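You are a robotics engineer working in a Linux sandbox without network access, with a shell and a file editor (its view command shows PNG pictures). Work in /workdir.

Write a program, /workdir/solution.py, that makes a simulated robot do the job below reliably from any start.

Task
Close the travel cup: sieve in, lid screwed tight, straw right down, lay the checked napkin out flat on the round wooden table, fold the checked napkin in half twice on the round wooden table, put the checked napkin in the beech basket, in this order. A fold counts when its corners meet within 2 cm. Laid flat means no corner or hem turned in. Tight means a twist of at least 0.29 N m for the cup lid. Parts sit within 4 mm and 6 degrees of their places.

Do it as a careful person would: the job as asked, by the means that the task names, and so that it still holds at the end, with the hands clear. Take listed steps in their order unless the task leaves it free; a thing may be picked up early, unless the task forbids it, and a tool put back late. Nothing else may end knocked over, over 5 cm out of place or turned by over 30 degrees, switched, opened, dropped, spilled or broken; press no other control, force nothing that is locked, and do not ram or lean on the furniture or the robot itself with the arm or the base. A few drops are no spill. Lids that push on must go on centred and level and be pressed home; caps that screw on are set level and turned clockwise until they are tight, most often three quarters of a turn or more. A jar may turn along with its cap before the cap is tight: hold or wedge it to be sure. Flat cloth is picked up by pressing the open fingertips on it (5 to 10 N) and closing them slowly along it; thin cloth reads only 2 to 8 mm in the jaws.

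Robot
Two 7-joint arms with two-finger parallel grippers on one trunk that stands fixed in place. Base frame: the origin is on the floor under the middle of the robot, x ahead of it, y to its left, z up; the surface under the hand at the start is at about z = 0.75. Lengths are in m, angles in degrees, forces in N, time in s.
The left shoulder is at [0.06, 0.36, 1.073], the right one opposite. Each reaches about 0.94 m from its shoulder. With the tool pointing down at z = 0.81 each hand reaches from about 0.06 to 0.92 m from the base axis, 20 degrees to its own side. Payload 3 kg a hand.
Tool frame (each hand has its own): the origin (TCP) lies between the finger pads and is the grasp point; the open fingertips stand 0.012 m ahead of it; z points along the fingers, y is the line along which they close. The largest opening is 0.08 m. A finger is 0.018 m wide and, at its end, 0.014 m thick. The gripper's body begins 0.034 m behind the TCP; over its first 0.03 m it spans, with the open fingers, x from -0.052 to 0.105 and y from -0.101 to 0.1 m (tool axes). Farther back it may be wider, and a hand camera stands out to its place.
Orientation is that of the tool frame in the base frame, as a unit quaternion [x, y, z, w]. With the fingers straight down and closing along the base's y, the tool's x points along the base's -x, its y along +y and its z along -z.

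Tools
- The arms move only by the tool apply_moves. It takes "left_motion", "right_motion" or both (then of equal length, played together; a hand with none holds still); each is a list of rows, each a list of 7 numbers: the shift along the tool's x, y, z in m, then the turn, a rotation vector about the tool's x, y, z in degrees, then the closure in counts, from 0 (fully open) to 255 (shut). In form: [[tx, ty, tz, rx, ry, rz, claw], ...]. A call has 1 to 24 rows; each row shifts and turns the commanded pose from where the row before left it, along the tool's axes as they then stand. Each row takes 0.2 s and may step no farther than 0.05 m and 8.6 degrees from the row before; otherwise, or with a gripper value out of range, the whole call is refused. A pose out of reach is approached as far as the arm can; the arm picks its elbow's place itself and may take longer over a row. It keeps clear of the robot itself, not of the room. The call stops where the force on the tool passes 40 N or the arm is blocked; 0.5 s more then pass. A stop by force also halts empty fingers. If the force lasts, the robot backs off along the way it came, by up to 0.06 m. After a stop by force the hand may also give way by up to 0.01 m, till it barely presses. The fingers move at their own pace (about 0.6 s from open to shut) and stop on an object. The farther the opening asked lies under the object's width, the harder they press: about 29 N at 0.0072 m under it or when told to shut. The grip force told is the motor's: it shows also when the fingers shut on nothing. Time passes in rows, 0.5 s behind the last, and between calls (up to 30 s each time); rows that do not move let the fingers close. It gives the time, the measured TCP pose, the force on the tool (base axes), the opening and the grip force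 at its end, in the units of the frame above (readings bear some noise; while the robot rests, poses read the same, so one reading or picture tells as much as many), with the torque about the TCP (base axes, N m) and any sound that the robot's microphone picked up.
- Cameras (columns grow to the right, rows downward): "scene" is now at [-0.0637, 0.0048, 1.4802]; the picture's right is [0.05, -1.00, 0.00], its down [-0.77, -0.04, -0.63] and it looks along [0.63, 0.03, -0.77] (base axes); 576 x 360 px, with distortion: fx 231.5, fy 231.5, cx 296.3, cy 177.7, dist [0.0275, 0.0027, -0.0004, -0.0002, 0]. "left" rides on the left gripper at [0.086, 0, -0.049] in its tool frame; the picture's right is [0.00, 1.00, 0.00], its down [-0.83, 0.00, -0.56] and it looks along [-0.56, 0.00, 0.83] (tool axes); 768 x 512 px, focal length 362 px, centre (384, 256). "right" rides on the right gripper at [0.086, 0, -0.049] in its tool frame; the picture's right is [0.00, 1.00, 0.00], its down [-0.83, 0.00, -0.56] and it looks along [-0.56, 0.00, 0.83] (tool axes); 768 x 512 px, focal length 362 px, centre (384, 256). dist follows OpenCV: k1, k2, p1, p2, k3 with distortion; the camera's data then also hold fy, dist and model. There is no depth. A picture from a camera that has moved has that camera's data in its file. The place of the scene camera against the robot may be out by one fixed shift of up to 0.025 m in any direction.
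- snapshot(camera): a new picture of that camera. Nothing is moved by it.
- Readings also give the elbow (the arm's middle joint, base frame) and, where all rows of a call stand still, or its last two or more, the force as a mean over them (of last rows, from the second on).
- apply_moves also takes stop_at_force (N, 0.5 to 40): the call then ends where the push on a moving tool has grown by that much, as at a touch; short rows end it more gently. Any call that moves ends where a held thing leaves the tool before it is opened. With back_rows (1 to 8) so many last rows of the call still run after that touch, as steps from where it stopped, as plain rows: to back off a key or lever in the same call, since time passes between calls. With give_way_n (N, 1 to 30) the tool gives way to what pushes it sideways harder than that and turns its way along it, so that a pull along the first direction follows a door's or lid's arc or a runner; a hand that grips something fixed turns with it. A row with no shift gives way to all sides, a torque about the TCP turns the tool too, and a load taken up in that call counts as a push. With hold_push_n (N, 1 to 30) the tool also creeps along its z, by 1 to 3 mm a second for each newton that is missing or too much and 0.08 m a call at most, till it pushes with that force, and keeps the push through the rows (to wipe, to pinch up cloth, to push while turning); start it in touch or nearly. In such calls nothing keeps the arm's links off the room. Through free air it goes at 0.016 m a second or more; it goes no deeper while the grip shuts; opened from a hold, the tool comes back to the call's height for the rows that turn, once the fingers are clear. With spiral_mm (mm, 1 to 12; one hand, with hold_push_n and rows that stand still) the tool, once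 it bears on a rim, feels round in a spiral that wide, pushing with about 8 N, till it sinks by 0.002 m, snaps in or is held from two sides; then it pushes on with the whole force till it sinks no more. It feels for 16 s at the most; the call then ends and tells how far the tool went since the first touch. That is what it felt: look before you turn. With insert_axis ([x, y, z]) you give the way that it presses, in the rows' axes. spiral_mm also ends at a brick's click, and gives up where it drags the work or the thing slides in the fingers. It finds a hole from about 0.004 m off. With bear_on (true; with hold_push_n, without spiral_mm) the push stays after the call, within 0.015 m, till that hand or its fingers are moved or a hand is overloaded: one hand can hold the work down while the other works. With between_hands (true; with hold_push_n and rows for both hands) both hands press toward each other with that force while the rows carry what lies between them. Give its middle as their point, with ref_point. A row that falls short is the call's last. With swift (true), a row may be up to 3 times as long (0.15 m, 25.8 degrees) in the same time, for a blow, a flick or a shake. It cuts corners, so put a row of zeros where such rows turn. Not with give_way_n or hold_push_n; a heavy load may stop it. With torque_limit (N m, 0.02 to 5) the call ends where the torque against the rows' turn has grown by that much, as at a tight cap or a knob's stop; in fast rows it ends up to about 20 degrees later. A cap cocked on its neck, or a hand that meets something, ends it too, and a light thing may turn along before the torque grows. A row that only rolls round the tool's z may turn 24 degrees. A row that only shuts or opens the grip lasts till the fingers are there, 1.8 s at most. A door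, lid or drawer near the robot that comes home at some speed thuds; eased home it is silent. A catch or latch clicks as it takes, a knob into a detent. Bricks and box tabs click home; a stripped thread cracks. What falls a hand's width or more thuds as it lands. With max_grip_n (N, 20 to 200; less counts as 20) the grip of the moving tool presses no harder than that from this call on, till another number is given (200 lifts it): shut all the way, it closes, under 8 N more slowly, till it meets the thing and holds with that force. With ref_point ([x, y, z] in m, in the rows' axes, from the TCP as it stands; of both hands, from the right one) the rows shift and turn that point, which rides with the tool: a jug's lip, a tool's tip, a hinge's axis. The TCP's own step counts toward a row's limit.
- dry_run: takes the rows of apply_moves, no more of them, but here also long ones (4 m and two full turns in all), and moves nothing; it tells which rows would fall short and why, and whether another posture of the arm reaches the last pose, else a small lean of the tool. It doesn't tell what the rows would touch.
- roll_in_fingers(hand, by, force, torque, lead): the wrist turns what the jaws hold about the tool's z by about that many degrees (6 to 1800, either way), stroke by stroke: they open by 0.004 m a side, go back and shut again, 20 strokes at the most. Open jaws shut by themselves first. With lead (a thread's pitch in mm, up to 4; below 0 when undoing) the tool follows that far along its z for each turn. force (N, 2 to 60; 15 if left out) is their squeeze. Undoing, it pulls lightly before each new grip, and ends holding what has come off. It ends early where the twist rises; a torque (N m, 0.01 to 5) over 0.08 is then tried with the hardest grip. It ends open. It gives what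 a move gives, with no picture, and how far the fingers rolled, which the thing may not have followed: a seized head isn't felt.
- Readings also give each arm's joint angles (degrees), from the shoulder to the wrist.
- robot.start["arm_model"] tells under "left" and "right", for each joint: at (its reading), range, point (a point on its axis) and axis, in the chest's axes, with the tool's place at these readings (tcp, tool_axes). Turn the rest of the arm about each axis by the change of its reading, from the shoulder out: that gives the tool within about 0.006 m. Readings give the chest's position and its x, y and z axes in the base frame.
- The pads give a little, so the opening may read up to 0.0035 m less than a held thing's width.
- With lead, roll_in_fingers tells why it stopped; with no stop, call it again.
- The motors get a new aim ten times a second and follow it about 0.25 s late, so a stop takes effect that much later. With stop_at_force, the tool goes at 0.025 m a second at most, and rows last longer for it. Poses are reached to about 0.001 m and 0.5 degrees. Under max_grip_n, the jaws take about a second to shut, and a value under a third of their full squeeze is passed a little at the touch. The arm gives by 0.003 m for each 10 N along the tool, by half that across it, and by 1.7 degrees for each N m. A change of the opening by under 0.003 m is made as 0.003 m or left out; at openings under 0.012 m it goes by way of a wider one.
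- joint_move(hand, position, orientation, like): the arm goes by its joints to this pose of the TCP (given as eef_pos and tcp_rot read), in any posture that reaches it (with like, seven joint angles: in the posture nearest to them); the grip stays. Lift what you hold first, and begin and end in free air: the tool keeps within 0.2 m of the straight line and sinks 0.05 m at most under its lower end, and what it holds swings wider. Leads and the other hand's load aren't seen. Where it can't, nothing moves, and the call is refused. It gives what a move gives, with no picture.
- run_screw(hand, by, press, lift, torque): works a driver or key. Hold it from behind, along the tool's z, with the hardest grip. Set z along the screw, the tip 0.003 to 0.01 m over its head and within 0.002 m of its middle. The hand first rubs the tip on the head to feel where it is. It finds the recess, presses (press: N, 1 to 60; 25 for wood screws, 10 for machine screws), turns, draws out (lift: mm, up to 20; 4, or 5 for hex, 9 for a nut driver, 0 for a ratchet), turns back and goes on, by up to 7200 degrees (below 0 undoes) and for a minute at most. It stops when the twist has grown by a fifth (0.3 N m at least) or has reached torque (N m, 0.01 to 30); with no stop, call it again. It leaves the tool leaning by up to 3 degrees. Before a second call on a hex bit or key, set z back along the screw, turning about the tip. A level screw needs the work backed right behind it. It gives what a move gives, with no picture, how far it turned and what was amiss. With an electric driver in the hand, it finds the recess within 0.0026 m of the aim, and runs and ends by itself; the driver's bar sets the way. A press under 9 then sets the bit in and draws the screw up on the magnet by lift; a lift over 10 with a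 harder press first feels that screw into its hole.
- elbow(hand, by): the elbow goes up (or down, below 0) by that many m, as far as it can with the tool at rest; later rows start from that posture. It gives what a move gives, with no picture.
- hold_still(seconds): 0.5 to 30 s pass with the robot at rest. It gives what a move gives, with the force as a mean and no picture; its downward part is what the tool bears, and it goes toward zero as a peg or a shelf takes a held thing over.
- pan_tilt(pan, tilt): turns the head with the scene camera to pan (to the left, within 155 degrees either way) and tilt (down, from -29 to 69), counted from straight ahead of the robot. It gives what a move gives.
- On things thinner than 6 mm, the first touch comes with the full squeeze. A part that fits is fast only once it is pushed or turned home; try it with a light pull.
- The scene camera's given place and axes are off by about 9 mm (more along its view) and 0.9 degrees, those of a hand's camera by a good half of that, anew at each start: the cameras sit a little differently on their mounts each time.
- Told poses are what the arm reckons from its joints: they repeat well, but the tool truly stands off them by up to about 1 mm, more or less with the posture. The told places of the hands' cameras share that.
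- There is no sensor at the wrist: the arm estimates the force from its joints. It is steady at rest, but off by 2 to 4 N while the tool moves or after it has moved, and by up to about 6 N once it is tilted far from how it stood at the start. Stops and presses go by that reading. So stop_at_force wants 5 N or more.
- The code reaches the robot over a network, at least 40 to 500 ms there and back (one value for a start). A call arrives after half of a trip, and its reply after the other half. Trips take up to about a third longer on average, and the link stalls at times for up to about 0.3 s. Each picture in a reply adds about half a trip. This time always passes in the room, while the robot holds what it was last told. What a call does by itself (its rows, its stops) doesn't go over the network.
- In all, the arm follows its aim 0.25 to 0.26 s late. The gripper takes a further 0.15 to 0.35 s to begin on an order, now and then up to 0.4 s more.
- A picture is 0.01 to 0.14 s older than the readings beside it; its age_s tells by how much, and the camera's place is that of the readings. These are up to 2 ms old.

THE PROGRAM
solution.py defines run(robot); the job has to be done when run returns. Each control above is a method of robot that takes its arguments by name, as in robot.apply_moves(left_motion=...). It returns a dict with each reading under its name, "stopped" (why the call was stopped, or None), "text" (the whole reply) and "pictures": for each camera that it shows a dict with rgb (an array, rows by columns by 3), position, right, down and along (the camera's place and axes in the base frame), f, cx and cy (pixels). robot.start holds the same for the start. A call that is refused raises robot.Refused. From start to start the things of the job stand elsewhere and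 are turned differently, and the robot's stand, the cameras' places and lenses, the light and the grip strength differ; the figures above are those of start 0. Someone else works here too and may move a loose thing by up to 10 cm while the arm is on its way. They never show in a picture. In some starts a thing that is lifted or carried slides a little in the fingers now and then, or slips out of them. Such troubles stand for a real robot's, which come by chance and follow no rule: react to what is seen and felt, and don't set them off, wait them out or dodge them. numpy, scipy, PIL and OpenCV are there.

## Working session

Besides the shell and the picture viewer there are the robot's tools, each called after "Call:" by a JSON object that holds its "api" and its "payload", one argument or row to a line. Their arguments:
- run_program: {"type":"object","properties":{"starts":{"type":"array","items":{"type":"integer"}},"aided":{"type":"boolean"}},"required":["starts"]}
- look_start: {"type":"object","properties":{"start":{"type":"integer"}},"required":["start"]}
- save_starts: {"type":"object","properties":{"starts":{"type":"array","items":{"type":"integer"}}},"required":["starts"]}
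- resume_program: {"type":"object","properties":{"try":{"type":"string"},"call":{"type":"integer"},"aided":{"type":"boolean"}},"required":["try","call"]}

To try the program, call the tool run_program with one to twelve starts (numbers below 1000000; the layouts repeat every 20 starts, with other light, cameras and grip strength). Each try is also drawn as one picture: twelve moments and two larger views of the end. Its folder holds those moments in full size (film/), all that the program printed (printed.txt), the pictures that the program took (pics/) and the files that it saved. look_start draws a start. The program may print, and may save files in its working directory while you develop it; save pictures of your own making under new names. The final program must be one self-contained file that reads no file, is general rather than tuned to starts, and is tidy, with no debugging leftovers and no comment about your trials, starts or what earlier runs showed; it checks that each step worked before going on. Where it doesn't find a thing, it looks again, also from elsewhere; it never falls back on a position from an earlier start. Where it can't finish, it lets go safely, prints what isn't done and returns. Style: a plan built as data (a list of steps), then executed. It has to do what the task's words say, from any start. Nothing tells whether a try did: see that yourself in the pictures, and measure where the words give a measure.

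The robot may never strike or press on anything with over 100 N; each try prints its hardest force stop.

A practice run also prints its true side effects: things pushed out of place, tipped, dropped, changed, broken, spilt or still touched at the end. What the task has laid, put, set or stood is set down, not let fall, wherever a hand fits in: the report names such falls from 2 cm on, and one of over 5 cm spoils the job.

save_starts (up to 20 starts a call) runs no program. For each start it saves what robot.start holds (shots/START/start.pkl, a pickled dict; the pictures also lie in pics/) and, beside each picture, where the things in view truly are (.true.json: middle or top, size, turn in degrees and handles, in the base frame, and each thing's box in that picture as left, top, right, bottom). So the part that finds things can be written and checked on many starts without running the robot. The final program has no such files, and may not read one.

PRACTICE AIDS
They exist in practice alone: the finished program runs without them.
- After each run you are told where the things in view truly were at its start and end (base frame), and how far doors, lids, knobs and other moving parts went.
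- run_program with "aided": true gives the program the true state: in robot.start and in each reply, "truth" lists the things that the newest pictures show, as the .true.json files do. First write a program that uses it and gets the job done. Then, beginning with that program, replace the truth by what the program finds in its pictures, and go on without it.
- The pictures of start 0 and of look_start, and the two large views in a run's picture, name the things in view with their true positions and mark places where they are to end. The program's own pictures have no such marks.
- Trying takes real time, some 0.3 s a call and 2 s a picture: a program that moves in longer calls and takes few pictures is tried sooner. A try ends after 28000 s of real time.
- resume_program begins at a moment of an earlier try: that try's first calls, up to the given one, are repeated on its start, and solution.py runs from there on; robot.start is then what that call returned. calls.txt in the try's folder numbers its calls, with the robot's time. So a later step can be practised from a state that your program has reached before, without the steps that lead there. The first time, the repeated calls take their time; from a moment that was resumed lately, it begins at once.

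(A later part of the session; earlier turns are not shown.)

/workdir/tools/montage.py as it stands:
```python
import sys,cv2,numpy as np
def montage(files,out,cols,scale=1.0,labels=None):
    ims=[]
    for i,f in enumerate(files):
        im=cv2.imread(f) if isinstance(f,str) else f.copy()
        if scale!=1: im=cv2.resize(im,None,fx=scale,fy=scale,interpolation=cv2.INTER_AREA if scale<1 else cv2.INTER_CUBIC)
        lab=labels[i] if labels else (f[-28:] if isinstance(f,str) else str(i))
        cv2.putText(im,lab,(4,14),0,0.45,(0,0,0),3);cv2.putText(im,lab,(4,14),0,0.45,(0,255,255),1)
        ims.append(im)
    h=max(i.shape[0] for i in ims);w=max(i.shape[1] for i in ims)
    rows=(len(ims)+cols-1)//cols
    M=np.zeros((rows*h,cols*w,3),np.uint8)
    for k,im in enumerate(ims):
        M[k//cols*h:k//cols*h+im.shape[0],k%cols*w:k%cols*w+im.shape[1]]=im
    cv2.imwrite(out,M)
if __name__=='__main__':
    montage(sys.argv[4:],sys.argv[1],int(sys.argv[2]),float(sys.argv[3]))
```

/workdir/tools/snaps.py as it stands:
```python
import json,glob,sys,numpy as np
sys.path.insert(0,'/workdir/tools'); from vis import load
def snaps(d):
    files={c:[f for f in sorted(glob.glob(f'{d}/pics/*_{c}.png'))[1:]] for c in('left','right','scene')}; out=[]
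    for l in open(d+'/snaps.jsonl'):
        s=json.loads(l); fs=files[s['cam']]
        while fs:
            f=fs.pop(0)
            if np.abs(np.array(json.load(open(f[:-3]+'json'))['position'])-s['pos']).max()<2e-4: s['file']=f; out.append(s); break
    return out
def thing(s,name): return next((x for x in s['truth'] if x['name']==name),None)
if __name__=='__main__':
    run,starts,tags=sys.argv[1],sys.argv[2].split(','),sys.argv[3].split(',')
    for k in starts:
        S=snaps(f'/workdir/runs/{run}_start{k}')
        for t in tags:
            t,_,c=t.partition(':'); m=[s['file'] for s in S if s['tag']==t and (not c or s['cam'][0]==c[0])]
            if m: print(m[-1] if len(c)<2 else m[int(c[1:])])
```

```bash
cd /workdir; cat src/a_head.py src/e_arms.py src/f_scene.py
```

```text
"""Close the travel cup, then flatten, fold and stow the checked napkin.

Lengths are in metres, angles in degrees, forces in newtons, places in the base frame.
"""
import itertools
import re
from collections import Counter, namedtuple
from contextlib import suppress
from functools import partial

import cv2
import numpy as np
from scipy import ndimage
from scipy.optimize import differential_evolution, least_squares
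from scipy.sparse import coo_matrix
from scipy.sparse.csgraph import connected_components
from scipy.spatial.transform import Rotation

TABLE = 0.75
UP = np.array([0.0, 0.0, 1.0])
HANDS = ("left", "right")
SIDE = {"left": 1, "right": -1}


class Failed(Exception):
    """A step did not come out as it should."""


# ---------------------------------------------------------------- geometry

def unit(azimuth):
    return np.array([np.cos(np.radians(azimuth)), np.sin(np.radians(azimuth)), 0.0])


def heading(vector):
    return np.degrees(np.arctan2(vector[1], vector[0]))


def wrap(angle, middle=0.0, period=360.0):
    return (angle - middle + period / 2) % period - period / 2 + middle


def at(point, z=0.0):
    """The point at another height."""
    return np.array([point[0], point[1], z])


def length(vector):
    return np.linalg.norm(vector, axis=-1)


def normed(vector):
    return vector / np.maximum(length(vector), 1e-12)[..., None]


def box_distance(beyond):
    """The signed distance from a box, given how far a point lies beyond its faces along each axis."""
    return length(np.maximum(beyond, 0)) + np.minimum(beyond.max(-1), 0)


def circles(*rings, count=48):
    """Points on level circles about the z axis, each given as (radius, height)."""
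    return np.array([radius * unit(a) + z * UP for radius, z in rings for a in np.arange(count) * 360 / count])


def rectangle(long, wide, rounding):
    """Points on the corners of a level, rounded rectangle."""
    arc = circles((rounding, 0.0), count=16)
    shifts = [(x * (long / 2 - rounding), y * (wide / 2 - rounding), 0) for x in (-1, 1) for y in (-1, 1)]
    return np.vstack([arc + shift for shift in shifts])


def placed(points, pose):
    """The points of a body at a pose: a shift and a rotation vector in degrees."""
    return Rotation.from_rotvec(pose[3:], degrees=True).apply(points) + pose[:3]


def hull(points, flat, count):
    """Evenly spread points and outward normals of the convex outline of `flat`, the 2-d image of `points`."""
    order = cv2.convexHull(flat.astype(np.float32), returnPoints=False)[:, 0]
    order = np.r_[order, order[0]]
    sides = np.diff(flat[order], axis=0)
    run = np.r_[0, np.cumsum(length(sides))]
    marks = (np.arange(count) + 0.5) / count * run[-1]
    normals = normed(sides[np.searchsorted(run, marks) - 1] @ [[0, -1], [1, 0]])
    return np.stack([np.interp(marks, run, column) for column in points[order].T], 1), normals


# ---------------------------------------------------------------- the arms
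#
# A waypoint is a dict. "to" and "z" give the grasp point and "by" shifts it; "azimuth" is the direction in which
# the hand's camera stands out and "turn" changes it; "lean" is the level vector, in degrees, toward which the
# fingers lean from straight down; "jaws" is the opening; "rows" is the least number of rows to take.

SHOULDER = {"left": np.array([0.06, 0.36, 1.073]), "right": np.array([0.06, -0.36, 1.073])}
MID_AZIMUTH = {"left": 100.0, "right": 240.0}
CAMERA_PLACE, CAMERA_TILT = np.array([0.086, 0.0, -0.049]), 34.2
OPEN, LEVEL = 0.08, np.zeros(3)
LEANS = sorted(range(-35, 66), key=abs)
PARK = {"left": dict(to=(0.42, 0.30, 1.08), azimuth=110, lean=LEVEL, jaws=OPEN),
        "right": dict(to=(0.50, -0.55, 1.08), azimuth=200, lean=LEVEL, jaws=OPEN)}


def tool_axes(azimuth, lean):
    upright = np.stack([unit(azimuth), unit(azimuth - 90), -UP], 1)
    return cv2.Rodrigues(np.radians([lean[1], -lean[0], 0.0]))[0] @ upright


def hand_boxes(jaws):
    """The hand as boxes in the tool's axes, each with its least and greatest x, y and z; the last four are fingers."""
    y = jaws / 2
    return np.array([[-.031, .031, -.102, .102, -.11, -.034], [-.053, 0, -.019, .019, -.085, -.043],
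                     [.068, .106, -.016, .016, -.075, -.034], [0, .08, -.008, .008, -.10, -.05],
                     [-.046, .046, -.02, .02, -.3, -.1], [-.036, .036, -.036, .036, -.3, -.1],
                     [-.02, .02, -.046, .046, -.3, -.1],
                     [-.01, .01, y, y + .015, -.01, .012], [-.012, .012, y, y + .026, -.034, -.008],
                     [-.01, .01, -y - .015, -y, -.01, .012], [-.012, .012, -y - .026, -y, -.034, -.008]])


def clearance(points, pose):
    """How near the hand at a full waypoint comes to any of the points, up to 3 cm; below zero inside it."""
    local = (points - pose["to"]) @ tool_axes(pose["azimuth"], pose["lean"])
    local = local[((local > (-0.085, -0.135, -0.33)) & (local < (0.14, 0.135, 0.045))).all(1), None]
    boxes = hand_boxes(pose.get("jaws", OPEN))
    return box_distance(np.maximum(boxes[:, 0::2] - local, local - boxes[:, 1::2])).min(initial=0.03)


def spare_reach(hand, pose):
    """How far the wrist at a full waypoint stays from the far and the near end of the arm's reach."""
    fingers = tool_axes(pose["azimuth"], pose["lean"])[:, 2]
    wrist = pose["to"] - 0.207 * fingers - SHOULDER[hand]
    along = wrist @ fingers
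    stretch = np.hypot(along, np.sqrt(max(wrist @ wrist - along ** 2, 0)) - 0.088)
    return min(0.719 - stretch, stretch - 0.215)


def reaching(hand, place, azimuth, toward=None, spare=0.008, lean=LEVEL):
    """The waypoint at a place with the least further lean, along `toward`, that leaves the arm reach to spare."""
    toward = normed(at(place - SHOULDER[hand])) if toward is None else toward
    best = (-np.inf, None)
    for angle in LEANS:
        pose = dict(to=place, azimuth=azimuth, lean=lean + angle * toward)
        best = max(best, (spare_reach(hand, pose), pose), key=lambda pair: pair[0])
        if best[0] >= spare:
            break
    return best[1]


def within_reach(hand, pose):
    """The waypoint, shifted level toward or away from the shoulder if the arm would not get there."""
    outward = normed(at(pose["to"] - SHOULDER[hand]))
    poses = [dict(pose, to=pose["to"] + 0.01 * shift * outward) for shift in sorted(range(-30, 20), key=abs)]
    return next((shifted for shifted in poses if spare_reach(hand, shifted) > 0.02), pose)


def looking_at(target, distance, azimuth, lean=0.0, above=12.0):
    """The waypoint from which the hand's camera sees the target that many degrees above its picture's middle."""
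    angle = np.radians(CAMERA_TILT - above)
    sight = CAMERA_PLACE + distance * np.array([-np.sin(angle), 0, np.cos(angle)])
    lean = lean * unit(azimuth)
    return dict(to=target - tool_axes(azimuth, lean) @ sight, azimuth=azimuth, lean=lean)


class Arms:
    """Leads the hands through waypoints and keeps track of what they were last told."""

    def __init__(self, robot):
        self.robot, self.state = robot, robot.start
        self.aim = {hand: self.measured(hand) for hand in HANDS}

    def place(self, hand):
        return np.array(self.state[hand + "_eef_pos"])

    def axes(self, hand):
        return Rotation.from_quat(self.state[hand + "_tcp_rot"]).as_matrix()

    def width(self, hand):
        return self.state[hand + "_width"]

    def measured(self, hand):
        """The hand's state as a vector: place, azimuth, lean and opening."""
        camera, _, fingers = self.axes(hand).T
        lean = normed(fingers[:2]) * np.degrees(np.arctan2(length(fingers[:2]), -fingers[2]))
        azimuth = heading(Rotation.from_rotvec([-lean[1], lean[0], 0], degrees=True).apply(camera))
        return np.r_[self.place(hand), wrap(azimuth, MID_AZIMUTH[hand]), lean, self.width(hand)]

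    def bodies(self, hand):
        """The corners of the hand's boxes, where they now are."""
        corners = [list(itertools.product(*box.reshape(3, 2))) for box in hand_boxes(self.width(hand))]
        return self.place(hand) + np.array(corners) @ self.axes(hand).T

    @staticmethod
    def waypoint(aim):
        return dict(to=aim[:3], azimuth=aim[3], lean=at(aim[4:6]), jaws=aim[6])

    @staticmethod
    def advanced(hand, before, way):
        """The aim at a waypoint; the hand leans further where the arm would not get there otherwise."""
        aim = before.copy()
        to = way.get("to", ())
        aim[:len(to)] = to
        aim[2] = way.get("z", aim[2])
        aim[:3] += way.get("by", 0)
        aim[3] = wrap(way.get("azimuth", aim[3]), MID_AZIMUTH[hand]) + way.get("turn", 0)
        aim[4:6] = way.get("lean", aim[4:6])[:2]
        aim[6] = way.get("jaws", aim[6])
        if length((aim - before)[:3]) > 0.005:
            aim[4:6] = reaching(hand, aim[:3], aim[3], spare=0.001, lean=at(aim[4:6]))["lean"][:2]
        return aim

    def paths(self, ways, step=0.04, turn=8):
        """The aims, row by row, that take the hands through their waypoints together."""
        paths = {hand: [self.aim[hand]] for hand in ways}
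        for stage in itertools.zip_longest(*ways.values(), fillvalue={}):
            goals = [self.advanced(hand, paths[hand][-1], way) for hand, way in zip(ways, stage)]
            changes = np.array([goal - paths[hand][-1] for hand, goal in zip(ways, goals)])
            rows = max(max(way.get("rows", 1) for way in stage), length(changes[:, :3]).max() / step,
                       (np.abs(changes[:, 3]) + length(changes[:, 4:6])).max() / turn)
            for hand, goal in zip(ways, goals):
                paths[hand] += list(np.linspace(paths[hand][-1], goal, int(np.ceil(rows - 1e-6)) + 1)[1:])
        return paths

    @staticmethod
    def row(before, after):
        axes = tool_axes(before[3], before[4:6])
        turn = Rotation.from_matrix(axes.T @ tool_axes(after[3], after[4:6])).as_rotvec(degrees=True)
        return np.r_[axes.T @ (after - before)[:3], turn].tolist() + [round(255 * (1 - np.clip(after[6] / OPEN, 0, 1)))]

    def aim_after(self, hand, path, push):
        """What the hand is told once a call along this path has ended."""
        now, stop, aim = self.measured(hand), self.state["stopped"], path[-1].copy()
        if stop:
            row = re.search(r"row (\d+)", stop)
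            last = min(int(row.group(1)), len(path) - 1) if row else len(path) - 1
            aim, step = path[last].copy(), path[last] - path[last - 1]
            if "row's line" in stop and step[:3].any():
                aim[:6] += step[:6] * ((now - aim)[:3] @ step[:3]) / (step[:3] @ step[:3])
            else:
                aim[:6] = now[:6]
        elif push:
            fingers = tool_axes(aim[3], aim[4:6])[:, 2]
            aim[:3] += fingers * ((now - aim)[:3] @ fingers + 0.0003 * push)
        elif length(self.state[hand + "_force"]) < 8:
            for part, tolerance in ((slice(0, 3), 0.0016), (slice(3, 6), 1.0)):
                if np.abs(now - aim)[part].max() > tolerance:
                    aim[part] = now[part]
        return aim

    def feel(self, ways, step=0.04, turn=8, **options):
        """Move the hands, each through its list of waypoints; returns why they were stopped, or None."""
        paths = self.paths(ways, step, turn)
        for first in range(0, max(map(len, paths.values())) - 1, 24):
            parts = {hand: path[first:first + 25] for hand, path in paths.items()}
            motions = {hand + "_motion": list(map(self.row, part, part[1:])) for hand, part in parts.items()}
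            self.state = self.robot.apply_moves(**motions, **options)
            for hand, part in parts.items():
                self.aim[hand] = self.aim_after(hand, part, options.get("hold_push_n"))
            if self.state["stopped"]:
                return self.state["stopped"]
        return None

    def move(self, ways, step=0.04, turn=8, **options):
        """As `feel`, for moves that have to arrive."""
        goals = {hand: path[-1] for hand, path in self.paths(ways, step, turn).items()}
        stop = self.feel(ways, step, turn, **options)
        if stop:
            raise Failed("a move was stopped: " + stop.split(";")[0])
        for hand, goal in goals.items():
            if length((self.place(hand) - goal[:3])[:2 if "hold_push_n" in options else 3]) > 0.012:
                raise Failed(f"the {hand} hand fell short of its place")

    def go(self, hand, *way, **options):
        self.move({hand: way}, **options)

    def each(self, hands, *way, **options):
        """Move several hands through the same waypoints."""
        self.move({hand: way for hand in hands}, **options)


# ---------------------------------------------------------------- the scene

class Scene:
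    """What the robot knows of the things on the table, and how it gets about between them and looks at them."""

    def __init__(self, arms):
        self.arms = arms
        self.mounts = {hand: np.zeros(6) for hand in HANDS}
        self.poses = {}
        self.in_cup = ["cup"]
        self.napkin_place = None

    def place(self, name):
        return self.poses[name][:3].copy()

    def view(self, hand):
        picture = self.arms.robot.snapshot(camera=hand)["pictures"][hand]
        return View(picture, self.mounts[hand], self.arms.bodies(hand)[-4:])

    def view_from(self, hand, waypoint):
        self.travel(hand, within_reach(hand, waypoint), dict(rows=2))
        return self.view(hand)

    def bodies(self):
        """The rigid things as convex bodies."""
        solids = {"cup": circles((0.031, 0.02), (0.028, -CUP_HEIGHT), count=18),
                  "sieve": circles((0.027, 0.0), (0.027, -SIEVE_HEIGHT), count=18),
                  "lid": circles((0.008, LID_HEIGHT - LID_SKIRT), (0.031, 0.0), (0.031, -LID_SKIRT), count=18),
                  "straw": circles((0.004, 0.0), (0.004, -STRAW_LENGTH), count=4),
                  "block": circles((0.018, 0.0), (0.018, -0.04), count=8),
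                  "tray": SHAPES["tray"].points * [1.01, 1.01, 1],
                  "basket": np.vstack([rectangle(0.236, 0.236, 0.02), rectangle(0.228, 0.228, 0.02) - 0.038 * UP])}
        return {name: placed(solid, self.poses[name]) for name, solid in solids.items() if name in self.poses}

    def obstacles(self, *but):
        """Points spread over the rigid things, leaving out those named."""
        points = [np.array([[0.0, 0.0, -1.0]])]
        for name, body in self.bodies().items():
            if name in TURNS and name not in but:
                rim = body[body[:, 2] > body[:, 2].max() - 0.001]
                points.append(hull(rim, rim[:, :2], 80)[0])
            elif name not in but:
                ring = len(body) // (3 if name == "lid" else 2)
                levels = int(np.ptp(body[:, 2]) / 0.012) + 2
                top, bottom = body[-2 * ring:-ring], body[-ring:]
                points += [body, *np.linspace(top, bottom, levels), *np.linspace(top, top.mean(0), 3)]
        return np.vstack(points)

    def free(self, points, overhang=0.0):
        """How far the points of the table's top lie from the tray, the basket and the table's edge."""
        gaps = [TABLE_RADIUS - 0.012 + overhang - length((points - self.place("table"))[..., :2])]
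        for name in ("tray", "basket"):
            pose, half = self.poses[name], SHAPES[name].points[:, :2].max(0)
            beyond = np.abs((points - pose[:3]) @ np.stack([unit(pose[5]), unit(pose[5] + 90)], 1)) - half + 0.01
            gaps.append(box_distance(beyond) - 0.01)
        return np.min(gaps, 0)

    def travel(self, hand, waypoint, *then, **options):
        """Take an empty hand to a waypoint: up as far as the things in the way ask, across, and down."""
        arms = self.arms
        other = arms.bodies(HANDS[hand == "left"]).reshape(-1, 3)
        points, start = np.vstack([self.obstacles(), other]), arms.aim[hand]
        goal = arms.waypoint(arms.advanced(hand, start, waypoint))
        for height in (0.84, 0.90, 0.98, 1.05):
            way = [dict(z=max(start[2], height)), dict(goal, z=max(goal["to"][2], height))]
            across = [aim for aim in arms.paths({hand: way}, 0.02, 5)[hand] if aim[2] > min(way[0]["z"], way[1]["z"]) - 1e-6]
            if min(clearance(points, arms.waypoint(aim)) for aim in across) > 0.02:
                break
        arms.go(hand, *way, goal, *then, **options)

    def first_glance(self):
        """Rough places of the cup and the napkin from the head's camera."""
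        for attempt, pan in enumerate((None, 0, -30, 30)):
            if attempt:
                self.arms.move({hand: [dict(PARK[hand], to=(0.4, 0.5 * SIDE[hand], 1.15))] for hand in HANDS})
                self.arms.state = self.arms.robot.pan_tilt(pan=pan, tilt=50)
            view = View(self.arms.robot.snapshot(camera="scene")["pictures"]["scene"])
            cup, napkin = blob(view, teal, 0.06, TABLE + 0.06), blob(view, green, 0.05, TABLE + 0.015)
            if cup is not None and napkin is not None:
                return cup, napkin
        raise Failed("the cup or the napkin is not to be seen")

    def calibrated_views(self, hand, sights):
        """Look from all these places and learn from the pictures how the hand's camera sits."""
        self.mounts[hand] = np.zeros(6)
        views = [self.view_from(hand, dict(sight, jaws=OPEN)) for sight in sights]
        pads = self.arms.place(hand) + PAD_PLACES @ self.arms.axes(hand).T
        self.mounts[hand], features = calibrate(views[::-1], pads)
        if features < 100:
            raise Failed(f"the {hand} camera finds too little to go by")
        return [View(view.picture, self.mounts[hand], view.fingers) for view in views]

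    def survey(self):
        cup, napkin = self.first_glance()
        cup, napkin, between = at(cup, TABLE + 0.05), at(napkin, TABLE), at(0.7 * cup + 0.3 * napkin, TABLE + 0.04)
        self.napkin_place, self.poses = napkin, {}
        self.travel("left", PARK["left"])
        views = self.calibrated_views("right", [
            looking_at(between, 0.32, 120), looking_at(cup, 0.31, 190, -15), looking_at(between, 0.36, 200, 20),
            looking_at(cup, 0.32, 270), looking_at(between, 0.33, 345, -10), looking_at(napkin, 0.36, 300),
            looking_at(napkin + (0.05, -0.08, 0), 0.42, 180, 24)])
        self.travel("right", PARK["right"])
        self.calibrated_views("left", [
            looking_at(cup, 0.33, 170, 0), looking_at(cup, 0.31, 125, -25), looking_at(cup, 0.32, 90, -10),
            looking_at(cup, 0.38, 55, -15), looking_at(cup + (0, 0.06, 0), 0.33, 10, -5)])
        self.travel("left", PARK["left"])
        for name in STANDING:
            found = find(views, name, *((napkin, 0.5) if name in ("basket", "table") else (cup, 0.2)))
            if found.support.max() >= 0.55:
                self.note(name, found.pose)

    def is_known(self):
        return all(name in self.poses for name in STANDING)

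    def note(self, name, pose):
        """Record where a thing is, and with it whatever it holds or is held by."""
        self.poses[name] = pose
        if name in self.in_cup:
            for part in self.in_cup:
                self.poses[part][:2] = pose[:2]
        elif name == "straw":
            self.poses["block"] = np.r_[at(pose, TRAY_FLOOR + 0.04), 0, 0, 0]

    def refind(self, views, name, reach=0.12, needed=0.55):
        """Bring a thing's pose up to date; returns whether the views show it."""
        found = find(views, name, self.place(name), reach, self.place(name)[2])
        if found.support.min() >= needed:
            self.note(name, found.pose)
        return found.support.min() >= needed
```

```bash
cd /workdir; cat src/g_cup.py src/z_practice.py; cat tools/build.sh
```

```text
# ---------------------------------------------------------------- the cup's steps

# How far under its top a part is gripped, the opening before and the width after, the force, and the azimuth liked.
Grip = namedtuple("Grip", "depth opening width force azimuth")
GRIPS = {"sieve": Grip(-0.003, 0.07, 0.045, 20, 320), "lid": Grip(0.005, OPEN, 0.060, 200, 335),
         "straw": Grip(0.019, 0.04, 0.0074, 20, 270)}
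SEATED = {"sieve": TRAY_FLOOR + 0.135, "lid": TRAY_FLOOR + 0.142, "straw": TRAY_FLOOR + 0.194}
CUP_WIDTH, CUP_WAIST, THREAD_PITCH = 0.052, TRAY_FLOOR + 0.064, 0.004
TIGHT = 0.5  # N m; what the task asks and the readings' error on top


class CupWork:
    """Puts the cup together with the right hand; the left one holds it against the turning and watches the straw."""

    def __init__(self, arms, scene):
        self.arms, self.scene = arms, scene
        self.held, self.taken_from, self.side, self.twist = None, None, None, 0.0

    # -- picking up

    def grasp(self, name):
        """The waypoint for gripping a part that keeps the hand clearest of the other things."""
        grip, obstacles = GRIPS[name], self.scene.obstacles(name, *(["block"] if name == "straw" else []))
        place = self.scene.place(name) - grip.depth * UP

        best = (-np.inf, None)
        for lean, azimuth in itertools.product((0, -12, 12), range(105, 380, 5)):
            pose = reaching("right", place + 0.05 * UP, azimuth, spare=0.004, lean=lean * unit(azimuth))
            pose.update(to=place, jaws=grip.opening)
            room = min(clearance(obstacles, dict(pose, to=place + z * UP)) for z in np.arange(0, 0.2, 0.025))
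            worth = min(room, 0.008) - 1e-5 * abs(azimuth - grip.azimuth) - 3e-4 * abs(lean)
            best = max(best, (worth, pose), key=lambda pair: pair[0])
        return best[1]

    def search(self, name):
        """Look for a part from farther off and from other sides."""
        for distance, azimuth, lean in ((0.30, 190, 0), (0.34, 280, 0), (0.45, 160, 20)):
            view = self.scene.view_from("right", looking_at(self.scene.place(name), distance, azimuth, lean))
            if self.scene.refind([view], name, 0.16):
                return
        raise Failed(f"the {name} is not to be seen standing")

    def hover(self, name):
        """Bring the open right hand over a part and see just where it stands."""
        scene = self.scene
        for _ in range(4):
            before = scene.place(name)
            view = scene.view_from("right", dict(self.grasp(name), z=max(0.96, before[2] + 0.04)))
            if not scene.refind([view], name):
                self.search(name)
            elif length(scene.place(name) - before) < 0.012:
                for other in {"sieve", "lid", scene.in_cup[-1]} - {name, *scene.in_cup[:-1]}:
                    scene.refind([view], other, needed=0.85)
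                return
        raise Failed(f"the {name} does not stay in one place")

    def expect(self, name):
        """Make sure that a part still stands where it was last seen."""
        view, place = self.scene.view("right"), self.scene.place(name)
        if name == "straw" and not view.shows(view.pixels(place)):
            found = trace([view], "straw shaft", place)
        else:
            found = find([view], name, place, 0.01, place[2])
        if found.support[0] < 0.5 or length((found.pose[:3] - place)[:2]) > 0.006:
            raise Failed(f"the {name} has moved")

    def holds(self, name):
        return abs(self.arms.width("right") - GRIPS[name].width) < 0.003

    def pick(self, name):
        arms = self.arms
        self.hover(name)
        grasp = self.grasp(name)
        self.scene.travel("right", dict(grasp, z=self.scene.place(name)[2] + 0.025), dict(rows=2))
        self.expect(name)
        arms.go("right", grasp, dict(rows=2), stop_at_force=7)
        self.expect(name)
        arms.go("right", dict(jaws=0), max_grip_n=GRIPS[name].force)
        if not self.holds(name):
            raise Failed(f"the {name} does not sit right in the jaws")
        self.held, self.taken_from = name, grasp
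        self.carry(dict(by=0.045 * UP), step=0.015)

    def carry(self, *way, **options):
        self.arms.go("right", *way, dict(rows=2), **options)
        if not self.holds(self.held):
            raise Failed(f"the {self.held} has slipped out")

    def lower(self, z, force=7):
        """Lower the right hand gently toward a height; returns whether it touched on the way."""
        stop = self.arms.feel({"right": [dict(z=z)]}, step=0.01, stop_at_force=force)
        if not self.holds(self.held):
            raise Failed(f"the {self.held} has slipped out")
        return bool(stop)

    def release(self):
        self.arms.go("right", dict(jaws=GRIPS[self.held].opening))
        self.held = None
        self.arms.go("right", dict(z=max(0.97, self.arms.aim["right"][2] + 0.06)), dict(rows=2))

    # -- the sieve and the lid

    def seat(self, name):
        """Set a part on top of the cup."""
        arms, scene, base = self.arms, self.scene, self.scene.in_cup[-1]
        self.pick(name)
        aside = -0.06 * unit(self.taken_from["azimuth"])
        height, touches = 1.0, 0
        for _ in range(6):
            self.carry(dict(z=height), dict(to=at(scene.place(base) + aside, height)))
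            view = scene.view("right")
            part, support = trace([view], name, arms.place("right") + GRIPS[name].depth * UP, 1.5)
            if support[0] < 0.55:
                break
            if length(part[3:5]) > 3.5:
                self.carry(dict(lean=arms.aim["right"][4:6] + (part[4], -part[3])))
                continue
            if not scene.refind([view], base, 0.15):
                height = 1.1
                continue
            hang = arms.place("right") - part[:3] + 0.0012 * (touches > 0) * unit(120 * touches)
            seat, height, touches = at(scene.place(base), SEATED[name]) + hang, 1.0, touches + 1
            self.carry(dict(to=seat + 0.06 * UP), dict(to=seat + 0.036 * UP))
            if self.lower(seat[2] - 0.012) and arms.place("right")[2] < seat[2] + 0.007:
                scene.poses[name][:3] = seat - hang
                return self.release()
        raise Failed(f"the {name} does not go onto the cup")

    def is_seated(self, name):
        scene = self.scene
        if not scene.refind([view := scene.view("right")], name):
            return False
        found = trace([view], name, scene.place(name), 1.5)
        if length(found.pose[3:5]) > 5 or length((found.pose[:3] - scene.place("cup"))[:2]) > 0.008:
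            return False
        scene.in_cup.append(name)
        return True

    def from_side(self, back, z=CUP_WAIST):
        """The waypoint of the left hand, lying level and facing the cup, that far back from it."""
        return dict(to=at(self.scene.place("cup") - back * unit(self.side), z), azimuth=self.side,
                    lean=90 * unit(self.side))

    def side_door(self):
        """The waypoint by which the left hand gets into and out of lying level."""
        return dict(to=at(self.scene.place("cup") + (-0.14, 0.26, 0), 1.0), azimuth=60, lean=85 * unit(60), jaws=OPEN)

    def hold_cup(self):
        """Take the cup by its waist with the left hand, while the right one watches it from above."""
        arms, obstacles = self.arms, self.scene.obstacles("tray", *self.scene.in_cup)
        self.hover("lid")
        entering, room = self.side is None, {}
        for self.side in (-10, -25, -40, -55):
            room[self.side] = min(0.01, *(clearance(obstacles, self.from_side(back)) for back in (0, 0.04, 0.08)))
        self.side = max(room, key=room.get)
        arms.go("right", dict(to=at(self.scene.place("lid"), 0.96), azimuth=self.side + 360))
        arms.go("left", *[self.side_door()] * entering, self.from_side(0.15, 0.9))
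        for back, options in ((0.11, {}), (0.06, {}), (0.0, dict(stop_at_force=7))):
            self.expect("lid")
            arms.go("left", self.from_side(back), **options)
        self.expect("lid")
        arms.go("left", dict(jaws=0), max_grip_n=200)
        if abs(arms.width("left") - CUP_WIDTH) > 0.004:
            raise Failed("the cup does not sit right in the jaws")
        self.scene.refind([self.scene.view("right")], "lid", 0.02)

    def leave_cup(self):
        """Open the left hand and draw it back to where it sees the lid's spout."""
        if self.side is not None and self.arms.place("left")[2] < 0.88:
            self.arms.go("left", dict(jaws=OPEN))
            self.arms.go("left", dict(by=-0.08 * unit(self.side)), step=0.012)
            self.arms.go("left", dict(by=-0.06 * unit(self.side), z=0.935))

    def park_left(self):
        if self.side is not None:
            self.arms.go("left", dict(self.side_door(), z=1.02), PARK["left"])
            self.side = None

    def tighten(self):
        """Turn on by small steps and take the twist from both hands at rest; returns whether it is enough."""
        for _ in range(7):
            self.arms.feel({"right": [dict(turn=-0.7), dict(rows=3)]})
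            self.twist = abs(self.arms.state["right_ft_torque"][2] - self.arms.state["left_ft_torque"][2]) / 2
            if self.twist >= TIGHT:
                return True
        return False

    def screw_lid(self):
        arms, stroke, self.twist = self.arms, 60, 0.0
        self.hold_cup()
        place, drop = self.scene.place("lid") - GRIPS["lid"].depth * UP, THREAD_PITCH * stroke / 360 * UP
        for turned in range(10):
            arms.go("right", dict(azimuth=self.side + 390, lean=LEVEL, jaws=OPEN))
            arms.go("right", dict(to=place - min(turned, 4) * drop))
            arms.go("right", dict(jaws=0), max_grip_n=200)
            stop = arms.feel({"right": [dict(turn=-stroke, by=-drop)]}, turn=3, torque_limit=0.4)
            tight = stop and self.tighten()
            arms.go("right", dict(jaws=OPEN))
            if tight:
                break
        arms.go("right", dict(z=0.98))
        self.leave_cup()
        self.scene.poses["lid"][2] = SEATED["lid"] - 0.003

    def is_lid_tight(self):
        return self.twist >= TIGHT and self.scene.refind([self.scene.view("right")], "lid")

    # -- the straw

    def straw_tip(self, near):
        """Where the held straw's tip is, from both cameras, each set right by how it sees the lid."""
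        scene, views = self.scene, {hand: self.scene.view(hand) for hand in HANDS}
        before = scene.place("lid")
        if not scene.refind([views["right"]], "lid"):
            raise Failed("the cup is not to be seen")
        if length(scene.place("lid") - before) > 0.012:
            return None
        for view in views.values():
            view.position = view.position + scene.place("lid") - trace([view], "lid", scene.place("lid")).pose[:3]
        places = np.vstack([grid(near + z * UP, 0.03, 0.0015) for z in np.arange(-0.014, 0.009, 0.002)])
        tip = straw_end(views.values(), places, normed(self.arms.place("right") - places))
        found = fit(views.values(), SHAPES["straw tip"], np.r_[tip, 0, 0, 0], [0.003, 0.003, 0.003, 1, 1, 0])
        if found.support.min() < 0.5:
            raise Failed("the straw's tip is not to be seen")
        return found.pose[:3]

    def aim_straw(self, hang, gap):
        """Bring the straw upright with its tip that far over the spout; returns the way from the tip to the hand."""
        arms = self.arms
        for corrections in range(6):
            spout = self.scene.place("lid") + (LID_HEIGHT - LID_SKIRT) * UP
            if not corrections or tip is None:
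                arms.move({"left": [self.from_side(0.14, 0.935), dict(rows=2)],
                           "right": [dict(to=spout + gap * UP + hang), dict(rows=2)]})
            tip = self.straw_tip(arms.place("right") - hang)
            if tip is None:
                continue
            hang, miss = arms.place("right") - tip, at(self.scene.place("lid"), spout[2] + gap) - tip
            if length(hang[:2]) > 0.007:
                self.carry(dict(lean=arms.aim["right"][4:6] + np.degrees(hang[:2] / hang[2]), by=miss - at(hang)))
                hang = length(hang) * UP
            elif length(miss[:2]) > 0.0007 + 0.0002 * corrections:
                self.carry(dict(by=miss))
            else:
                return hang
        raise Failed("the straw cannot be brought over the spout")

    def insert_straw(self):
        arms, scene, gap = self.arms, self.scene, 0.024
        self.pick("straw")
        hang, away = (STRAW_LENGTH - GRIPS["straw"].depth) * UP, at(scene.place("straw") - scene.place("lid"))
        spout = scene.place("lid")[2] + LID_HEIGHT - LID_SKIRT
        self.carry(dict(to=at(scene.place("lid") + 0.07 * normed(away), spout + gap) + hang), step=0.025)
        for _ in range(4):
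            hang = self.aim_straw(hang, gap)
            bottom = SEATED["straw"] - STRAW_LENGTH + hang[2]
            if not self.lower(spout - 0.012 + hang[2], 5):
                self.expect("lid")
                if self.lower(bottom - 0.012, 8) and arms.place("right")[2] < bottom + 0.006:
                    scene.poses["straw"][:3] = at(scene.place("lid"), SEATED["straw"])
                    return self.release()
            self.carry(dict(z=spout + gap + hang[2]), step=0.015)
        raise Failed("the straw does not go down")

    def is_straw_down(self):
        found = find([self.scene.view("right")], "straw", self.scene.place("lid"), 0.03, SEATED["straw"])
        if found.support[0] < 0.6 or length((found.pose[:3] - self.scene.place("lid"))[:2]) > 0.005:
            return False
        self.scene.in_cup.append("straw")
        self.park_left()
        return True

    def let_go(self):
        """Put a held part back where it came from and clear the hands."""
        arms, high = self.arms, 1.1 if self.held == "straw" else 1.0
        if self.held and self.holds(self.held):
            home = dict(self.taken_from, jaws=0)
            arms.go("right", dict(z=high), dict(home, to=at(home["to"], high)), dict(home, by=0.05 * UP))
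            arms.feel({"right": [dict(home, by=-0.003 * UP)]}, stop_at_force=7)
        self.held = None
        arms.feel({"right": [dict(jaws=OPEN), dict(rows=3), dict(z=max(arms.aim["right"][2], 0.98))]})
        self.leave_cup()

# ================= practice only =================
import json, pickle, sys, traceback, builtins, time, os
IDS={0.5548: 0, 0.4359: 1, 0.5278: 2, 0.5493: 3, 0.6294: 4, 0.6533: 5, 0.5137: 6, 0.5022: 7, 0.591: 8, 0.509: 9, 0.5123: 10, 0.4705: 11, 0.6115: 12, 0.5555: 13, 0.5399: 14, 0.5135: 15, 0.5473: 16, 0.5563: 17, 0.5921: 18, 0.606: 19}
SHIFT={**dict.fromkeys((0,2,3,6,8,14,16),(0,0)),1:(.05,.1),7:(.05,.1),4:(0,.05),11:(0,.05),5:(.05,-.05),**dict.fromkeys((9,12,13,17,18,19),(.05,.05)),10:(-.1,.1),15:(.1,0)}
def log(*a):
    with open('log.txt','a') as f: builtins.print(*a,file=f)
def say(*a): builtins.print(*a,end='; '); log('SAY',*a)
def mm(v): return str(np.round(np.array(v,float)*1000).astype(int).tolist()).replace(' ','')
def spread(T): return int(round(1000*max(np.linalg.norm(a-c) for a in T for c in T)))
class Spy:
    def __init__(s,robot,sid,calls=0):
        s.r=robot; s.start=robot.start; s.Refused=robot.Refused; s.n=calls; s.O=np.r_[SHIFT[sid],0]; s.things={}; s.last=robot.start; s.T=None; s.cup=True
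    def where(s):
        return '<'.join([f.name for f in traceback.extract_stack()[::-1] if f.name not in('where','call','snapshot','feel','move','go','each','view','view_from','<dictcomp>','carry','do','check','execute','<listcomp>','<lambda>','run','practise','<module>')][:3])
    def snapshot(s,camera):
        r=s.r.snapshot(camera=camera); s.n+=1; w=s.where()
        for x in r.get('truth',[]): s.things[x['name'].split()[-1]]=x
        x=next((x for x in r.get('truth',[]) if x['name']=='checked napkin'),None)
        if x: s.T=np.array(x['own_corners'])-s.O
        cupwork=[f"{k}{mm(np.array(y['centre'])-s.O)}"+(f"t{y['tilt']}" if y['tilt'] else '') for y in r.get('truth',[]) if (k:=y['name'].split()[-1]) in('cup','sieve','lid','straw')] if s.cup else []
        log(f'#{s.n} PIC {camera} {w}',*(cupwork if s.cup else (mm(s.T),x['lies_open'],x['top_z']) if x else ()))
        with open('snaps.jsonl','a') as f: f.write(json.dumps(dict(cam=camera,tag=w,call=s.n,truth=r.get('truth',[]),t=s.last['time'],pos=list(map(float,r['pictures'][camera]['position'])),**{k:s.last[k] for k in s.last if k.endswith(('eef_pos','tcp_rot','width'))}),default=lambda a:np.array(a).tolist())+'\n')
        return r
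    def __getattr__(s,name):
        def call(**k):
            L=s.last=getattr(s.r,name)(**k); s.n+=1
            out=[f"{h[0]}{mm(L[h+'_eef_pos']-s.O)} F{np.round(L[h+'_force']).astype(int).tolist()} T{L[h+'_ft_torque'][2]} w{L[h+'_width']} g{L[h+'_grasp_force']:.0f}".replace(', ',',') for h in HANDS if h+'_motion' in k or k.get('hand')==h]
            extra=[l[:200] for l in L['text'].split('\n') if not l.startswith(('left_','right_','left joints','right joints','time','chest','head','truth','stop'))]
            log(f"#{s.n} t{L['time']:.0f} {s.where()}",*out,(L['stopped'] or '').split('; the commanded')[0][:160],*extra)
            return L
        return call
def report(spy,name):
    T=spy.T; x=spy.things.get('napkin')
    if T is None: return
    if 'flat' in name: say('FLAT',x['lies_open'],mm(T.mean(0)[:2]))
    if 'once' in name: say('F1',mm([(T[3]-T[0])[:2],(T[2]-T[1])[:2]]))
    if 'twice' in name or 'basket' in name: say('F2' if 'twice' in name else 'IN',spread(T),mm(T-T[3])[1:-9],x['top_z'],mm(T[3][:2]))
def practise(robot,tweak=None,resume=None,lenient=True,skip=()):
    """tweak(plan,spy,arms,scene,cup,napkin,sid) -> plan; resume: state file"""
    global print
    st=pickle.load(open(resume,'rb')) if resume else None
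    sid=st['sid'] if st else IDS.get(robot.start['left_eef_pos'][0],0)
    spy=Spy(robot,sid,st['n'] if st else 0); arms=Arms(spy); scene=Scene(arms); napkin=NapkinWork(arms,scene); cup=CupWork(arms,scene); print=say
    if st:
        arms.aim=st['aim']; scene.__dict__.update(st['scene']); napkin.__dict__.update(st['napkin']); cup.__dict__.update(st['cup'])
    plan=[s for s in make_plan(scene,cup,napkin) if not any(k in s.name for k in skip)]
    if tweak: plan=tweak(plan,spy,arms,scene,cup,napkin,sid)
    keep=lambda o:{k:v for k,v in o.__dict__.items() if k not in('arms','scene','seen') and not k.isupper()}
    def wrapped(step):
        cloth='napkin' in step.name; key=next((k for k in('sieve','tight','lid','straw','flat','once','twice','pat','basket') if k in step.name),step.name.split()[0])
        def do():
            pickle.dump(dict(sid=sid,n=spy.n,aim=arms.aim,scene=keep(scene),napkin=keep(napkin),cup=keep(cup)),open(f"state_{key}_{spy.n}.pkl",'wb')); log('STEP',step.name,spy.n); spy.cup=not cloth
            try: step.do()
            except Failed: log(traceback.format_exc(-4)); raise
        def check():
            ok=step.check(); report(spy,step.name)
            if key=='tight': say('twist',round(cup.twist,2))
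            if not ok and cloth and lenient: say('CHECK SAYS NO')
            return ok or (cloth and lenient)
        return step._replace(do=do,check=check,tries=(1 if cloth else 3) if lenient else step.tries)
    say(sid)
    for part in ([[s for s in plan if ('napkin' in s.name)==c] for c in(False,True)] if lenient else [plan]):
        try: say('undone',len(execute([wrapped(s) for s in part],(Failed,robot.Refused))),'t',round(spy.last['time'])); cup.park_left()
        except Exception as e: log(traceback.format_exc()); say('CRASH',repr(e)[:100])
#!/bin/bash
# build.sh [experiment file] : solution.py from src parts (+ practice wrapper and experiment)
cd /workdir
if [ -n "$1" ]; then cat src/[a-y]_*.py src/z_practice.py $1 > solution.py; else cat src/[a-y]_*.py > solution.py; fi
python3 -m py_compile solution.py && wc -l solution.py
```

```bash
cd /workdir; cat tmp/an32.py tmp/an32b.py tmp/nc1.py; cat tools/pics.py
```

```text
import sys; sys.path.insert(0,"/workdir/tools")
from dev import *
def views_of(S,cam,tag,mount=np.zeros(6)):
    out=[]
    for s in S:
        if s['cam']==cam and s['tag'].startswith(tag): out.append(mk(s,mount))
    return out
def mk(s,mount):
    cam=s['cam']; R=Rotation.from_quat(s[cam+'_tcp_rot']).as_matrix()
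    corners=[list(itertools.product(*b.reshape(3,2))) for b in hand_boxes(s[cam+'_width'])]
    return View(load(s['file']),mount,(np.array(s[cam+'_eef_pos'])+np.array(corners)@R.T)[-4:])
def state(run,k,key,which=0):
    fs=sorted(glob.glob(f'/workdir/runs/{run}_start{k}/state_{key}_*.pkl'),key=lambda f:int(f.split('_')[-1][:-4])); return pickle.load(open(fs[which],'rb'))
def tri(views):
    seen_in,track,pixels=feature_tracks(views)
    o=np.array([v.position for v in views])[seen_in]; r=np.array([views[i].rays(p) for i,p in zip(seen_in,pixels)])
    P=nearest_points(o,r,track); n=np.bincount(track)
    err=np.array([length(views[i].pixels(P[t])-p) for i,t,p in zip(seen_in,track,pixels)])
    worst=np.zeros(len(P)); np.maximum.at(worst,track,err)
    return P[worst<1.5],n[worst<1.5]
if __name__=='__main__':
  for k in K21:
    S=snaps(f'/workdir/runs/032_start{k}'); st=state('032',k,'sieve')['scene']; O=org(k)
    line=f'{k:2d}'
    for cam in('right','left'):
        m=st['mounts'][cam]; V=views_of(S,cam,'calib',m); P,n=tri(V)
        z=P[:,2]; t=np.abs(z-.75)<.012
        line+=f' | {cam[0]} {mm(m[:3])} {np.round(np.degrees(m[3:]),2)} n{len(P)} table{t.sum()} z{1000*(np.median(z[t])-.75):.1f}'
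    print(line,'cup',mm(st['poses']['cup'][:2]-O[:2]-[.611,-.141]),'sv',mm(st['poses']['sieve'][:2]-O[:2]-[.708,-.143]))
import sys; sys.path.insert(0,"/workdir/tmp")
from an32 import *
NAMES={'cup':'travel cup','sieve':'pip sieve','lid':'cup lid','straw':'drinking straw'}
TOP={'cup':.060,'sieve':.020,'lid':.010,'straw':.095}
def truth(s,name):
    t=thing(s,NAMES[name]); return None if t is None else np.array(t['centre'])+TOP[name]*UP
if __name__=='__main__':
  for k in K21:
    S=snaps(f'/workdir/runs/032_start{k}'); st=state('032',k,'sieve')['scene']; O=org(k)
    for s in S:
        if s['cam']!='right' or not s['tag'].startswith(('hover<pick<seat','seat')): continue
        v=mk(s,st['mounts']['right']); line=f"{k:2d} #{s['call']} {s['tag'][:5]}"
        held=s['right_width']<.065
        for name in('cup','sieve','lid'):
            T=truth(s,name)
            if T is None: continue
            if held and T[2]>.93:
                f=trace([v],name,np.array(s['right_eef_pos'])+GRIPS[name].depth*UP,1.5); line+=f" HELD {name} {mm(f.pose[:3]-T)} t{f.pose[3:5].round(1)} s{f.support[0]:.2f}"
            elif not (name=='cup' and truth(s,'sieve') is not None and .85<truth(s,'sieve')[2]<.9):
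                p=match([v],SHAPES[name],T,.05); f=fit([v],SHAPES[name],p,[.005,.005,.003,0,0,0]); line+=f" {name} {mm(f.pose[:3]-T)} s{f.support[0]:.2f}"
        print(line)
import sys; sys.path.insert(0,"/workdir/tmp")
from an32b import *
M=pickle.load(open('/workdir/tmp/mounts32.pkl','rb')); ims=[]
def nap(k,s,run='032',z=TABLE+.001,M=M,key='flat'):
    sc=Scene(None); sc.__dict__.update(state(run,k,key)['scene']); v=mk(s,M[k,s['cam']] if M else sc.mounts[s['cam']]); t=thing(s,'checked napkin')
    return Napkin(v,np.array(t['centre']),sc.bodies().values(),z),np.array(t['own_corners'])
if __name__=='__main__':
  for k in K21:
    s=[s for s in snaps(f'/workdir/runs/032_start{k}') if s['tag'].startswith('look<flatten')][1]; n,T=nap(k,s)
    print(k,mm(T[2]-org(k),0),[('ABCD'[length(T-c.tip).argmin()],round(1000*length((T-c.tip)[:,:2]).min()),round(c.inward),int(c.white_hems),round(c.doubt,2)) for c in n.corners()[:5]])
    g=grid(at(T[2]+(.01,.03,0),.751),.075,.0004); px=n.view.pixels(g).astype(np.float32); ims.append(cv2.remap(n.view.rgb,px[...,0],px[...,1],cv2.INTER_CUBIC)[:,:,::-1])
  cv2.imwrite('tmp/m.png',np.vstack([np.hstack(ims[i:i+4]) for i in(0,4,8)]))
import sys,subprocess; sys.path.insert(0,'/workdir/tools')
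from snaps import snaps
# pics.py RUN cols scale start:call,call ...
run,cols,scale=sys.argv[1:4]; fs=[]
for a in sys.argv[4:]:
    k,c=a.split(':'); S=snaps(f'/workdir/runs/{run}_start{k}')
    for x in c.split(','):
        if x.isdigit(): fs+=[s['file'] for s in S if s['call']==int(x)]
        else:
            t,_,i=x.partition('@'); m=[s['file'] for s in S if t in s['tag']]
            fs+=m if not i else [m[int(i)]] if -len(m)<=int(i)<len(m) else []
subprocess.run(['python3','/workdir/tools/montage.py','/workdir/tmp/m.png',cols,scale]+fs)
```

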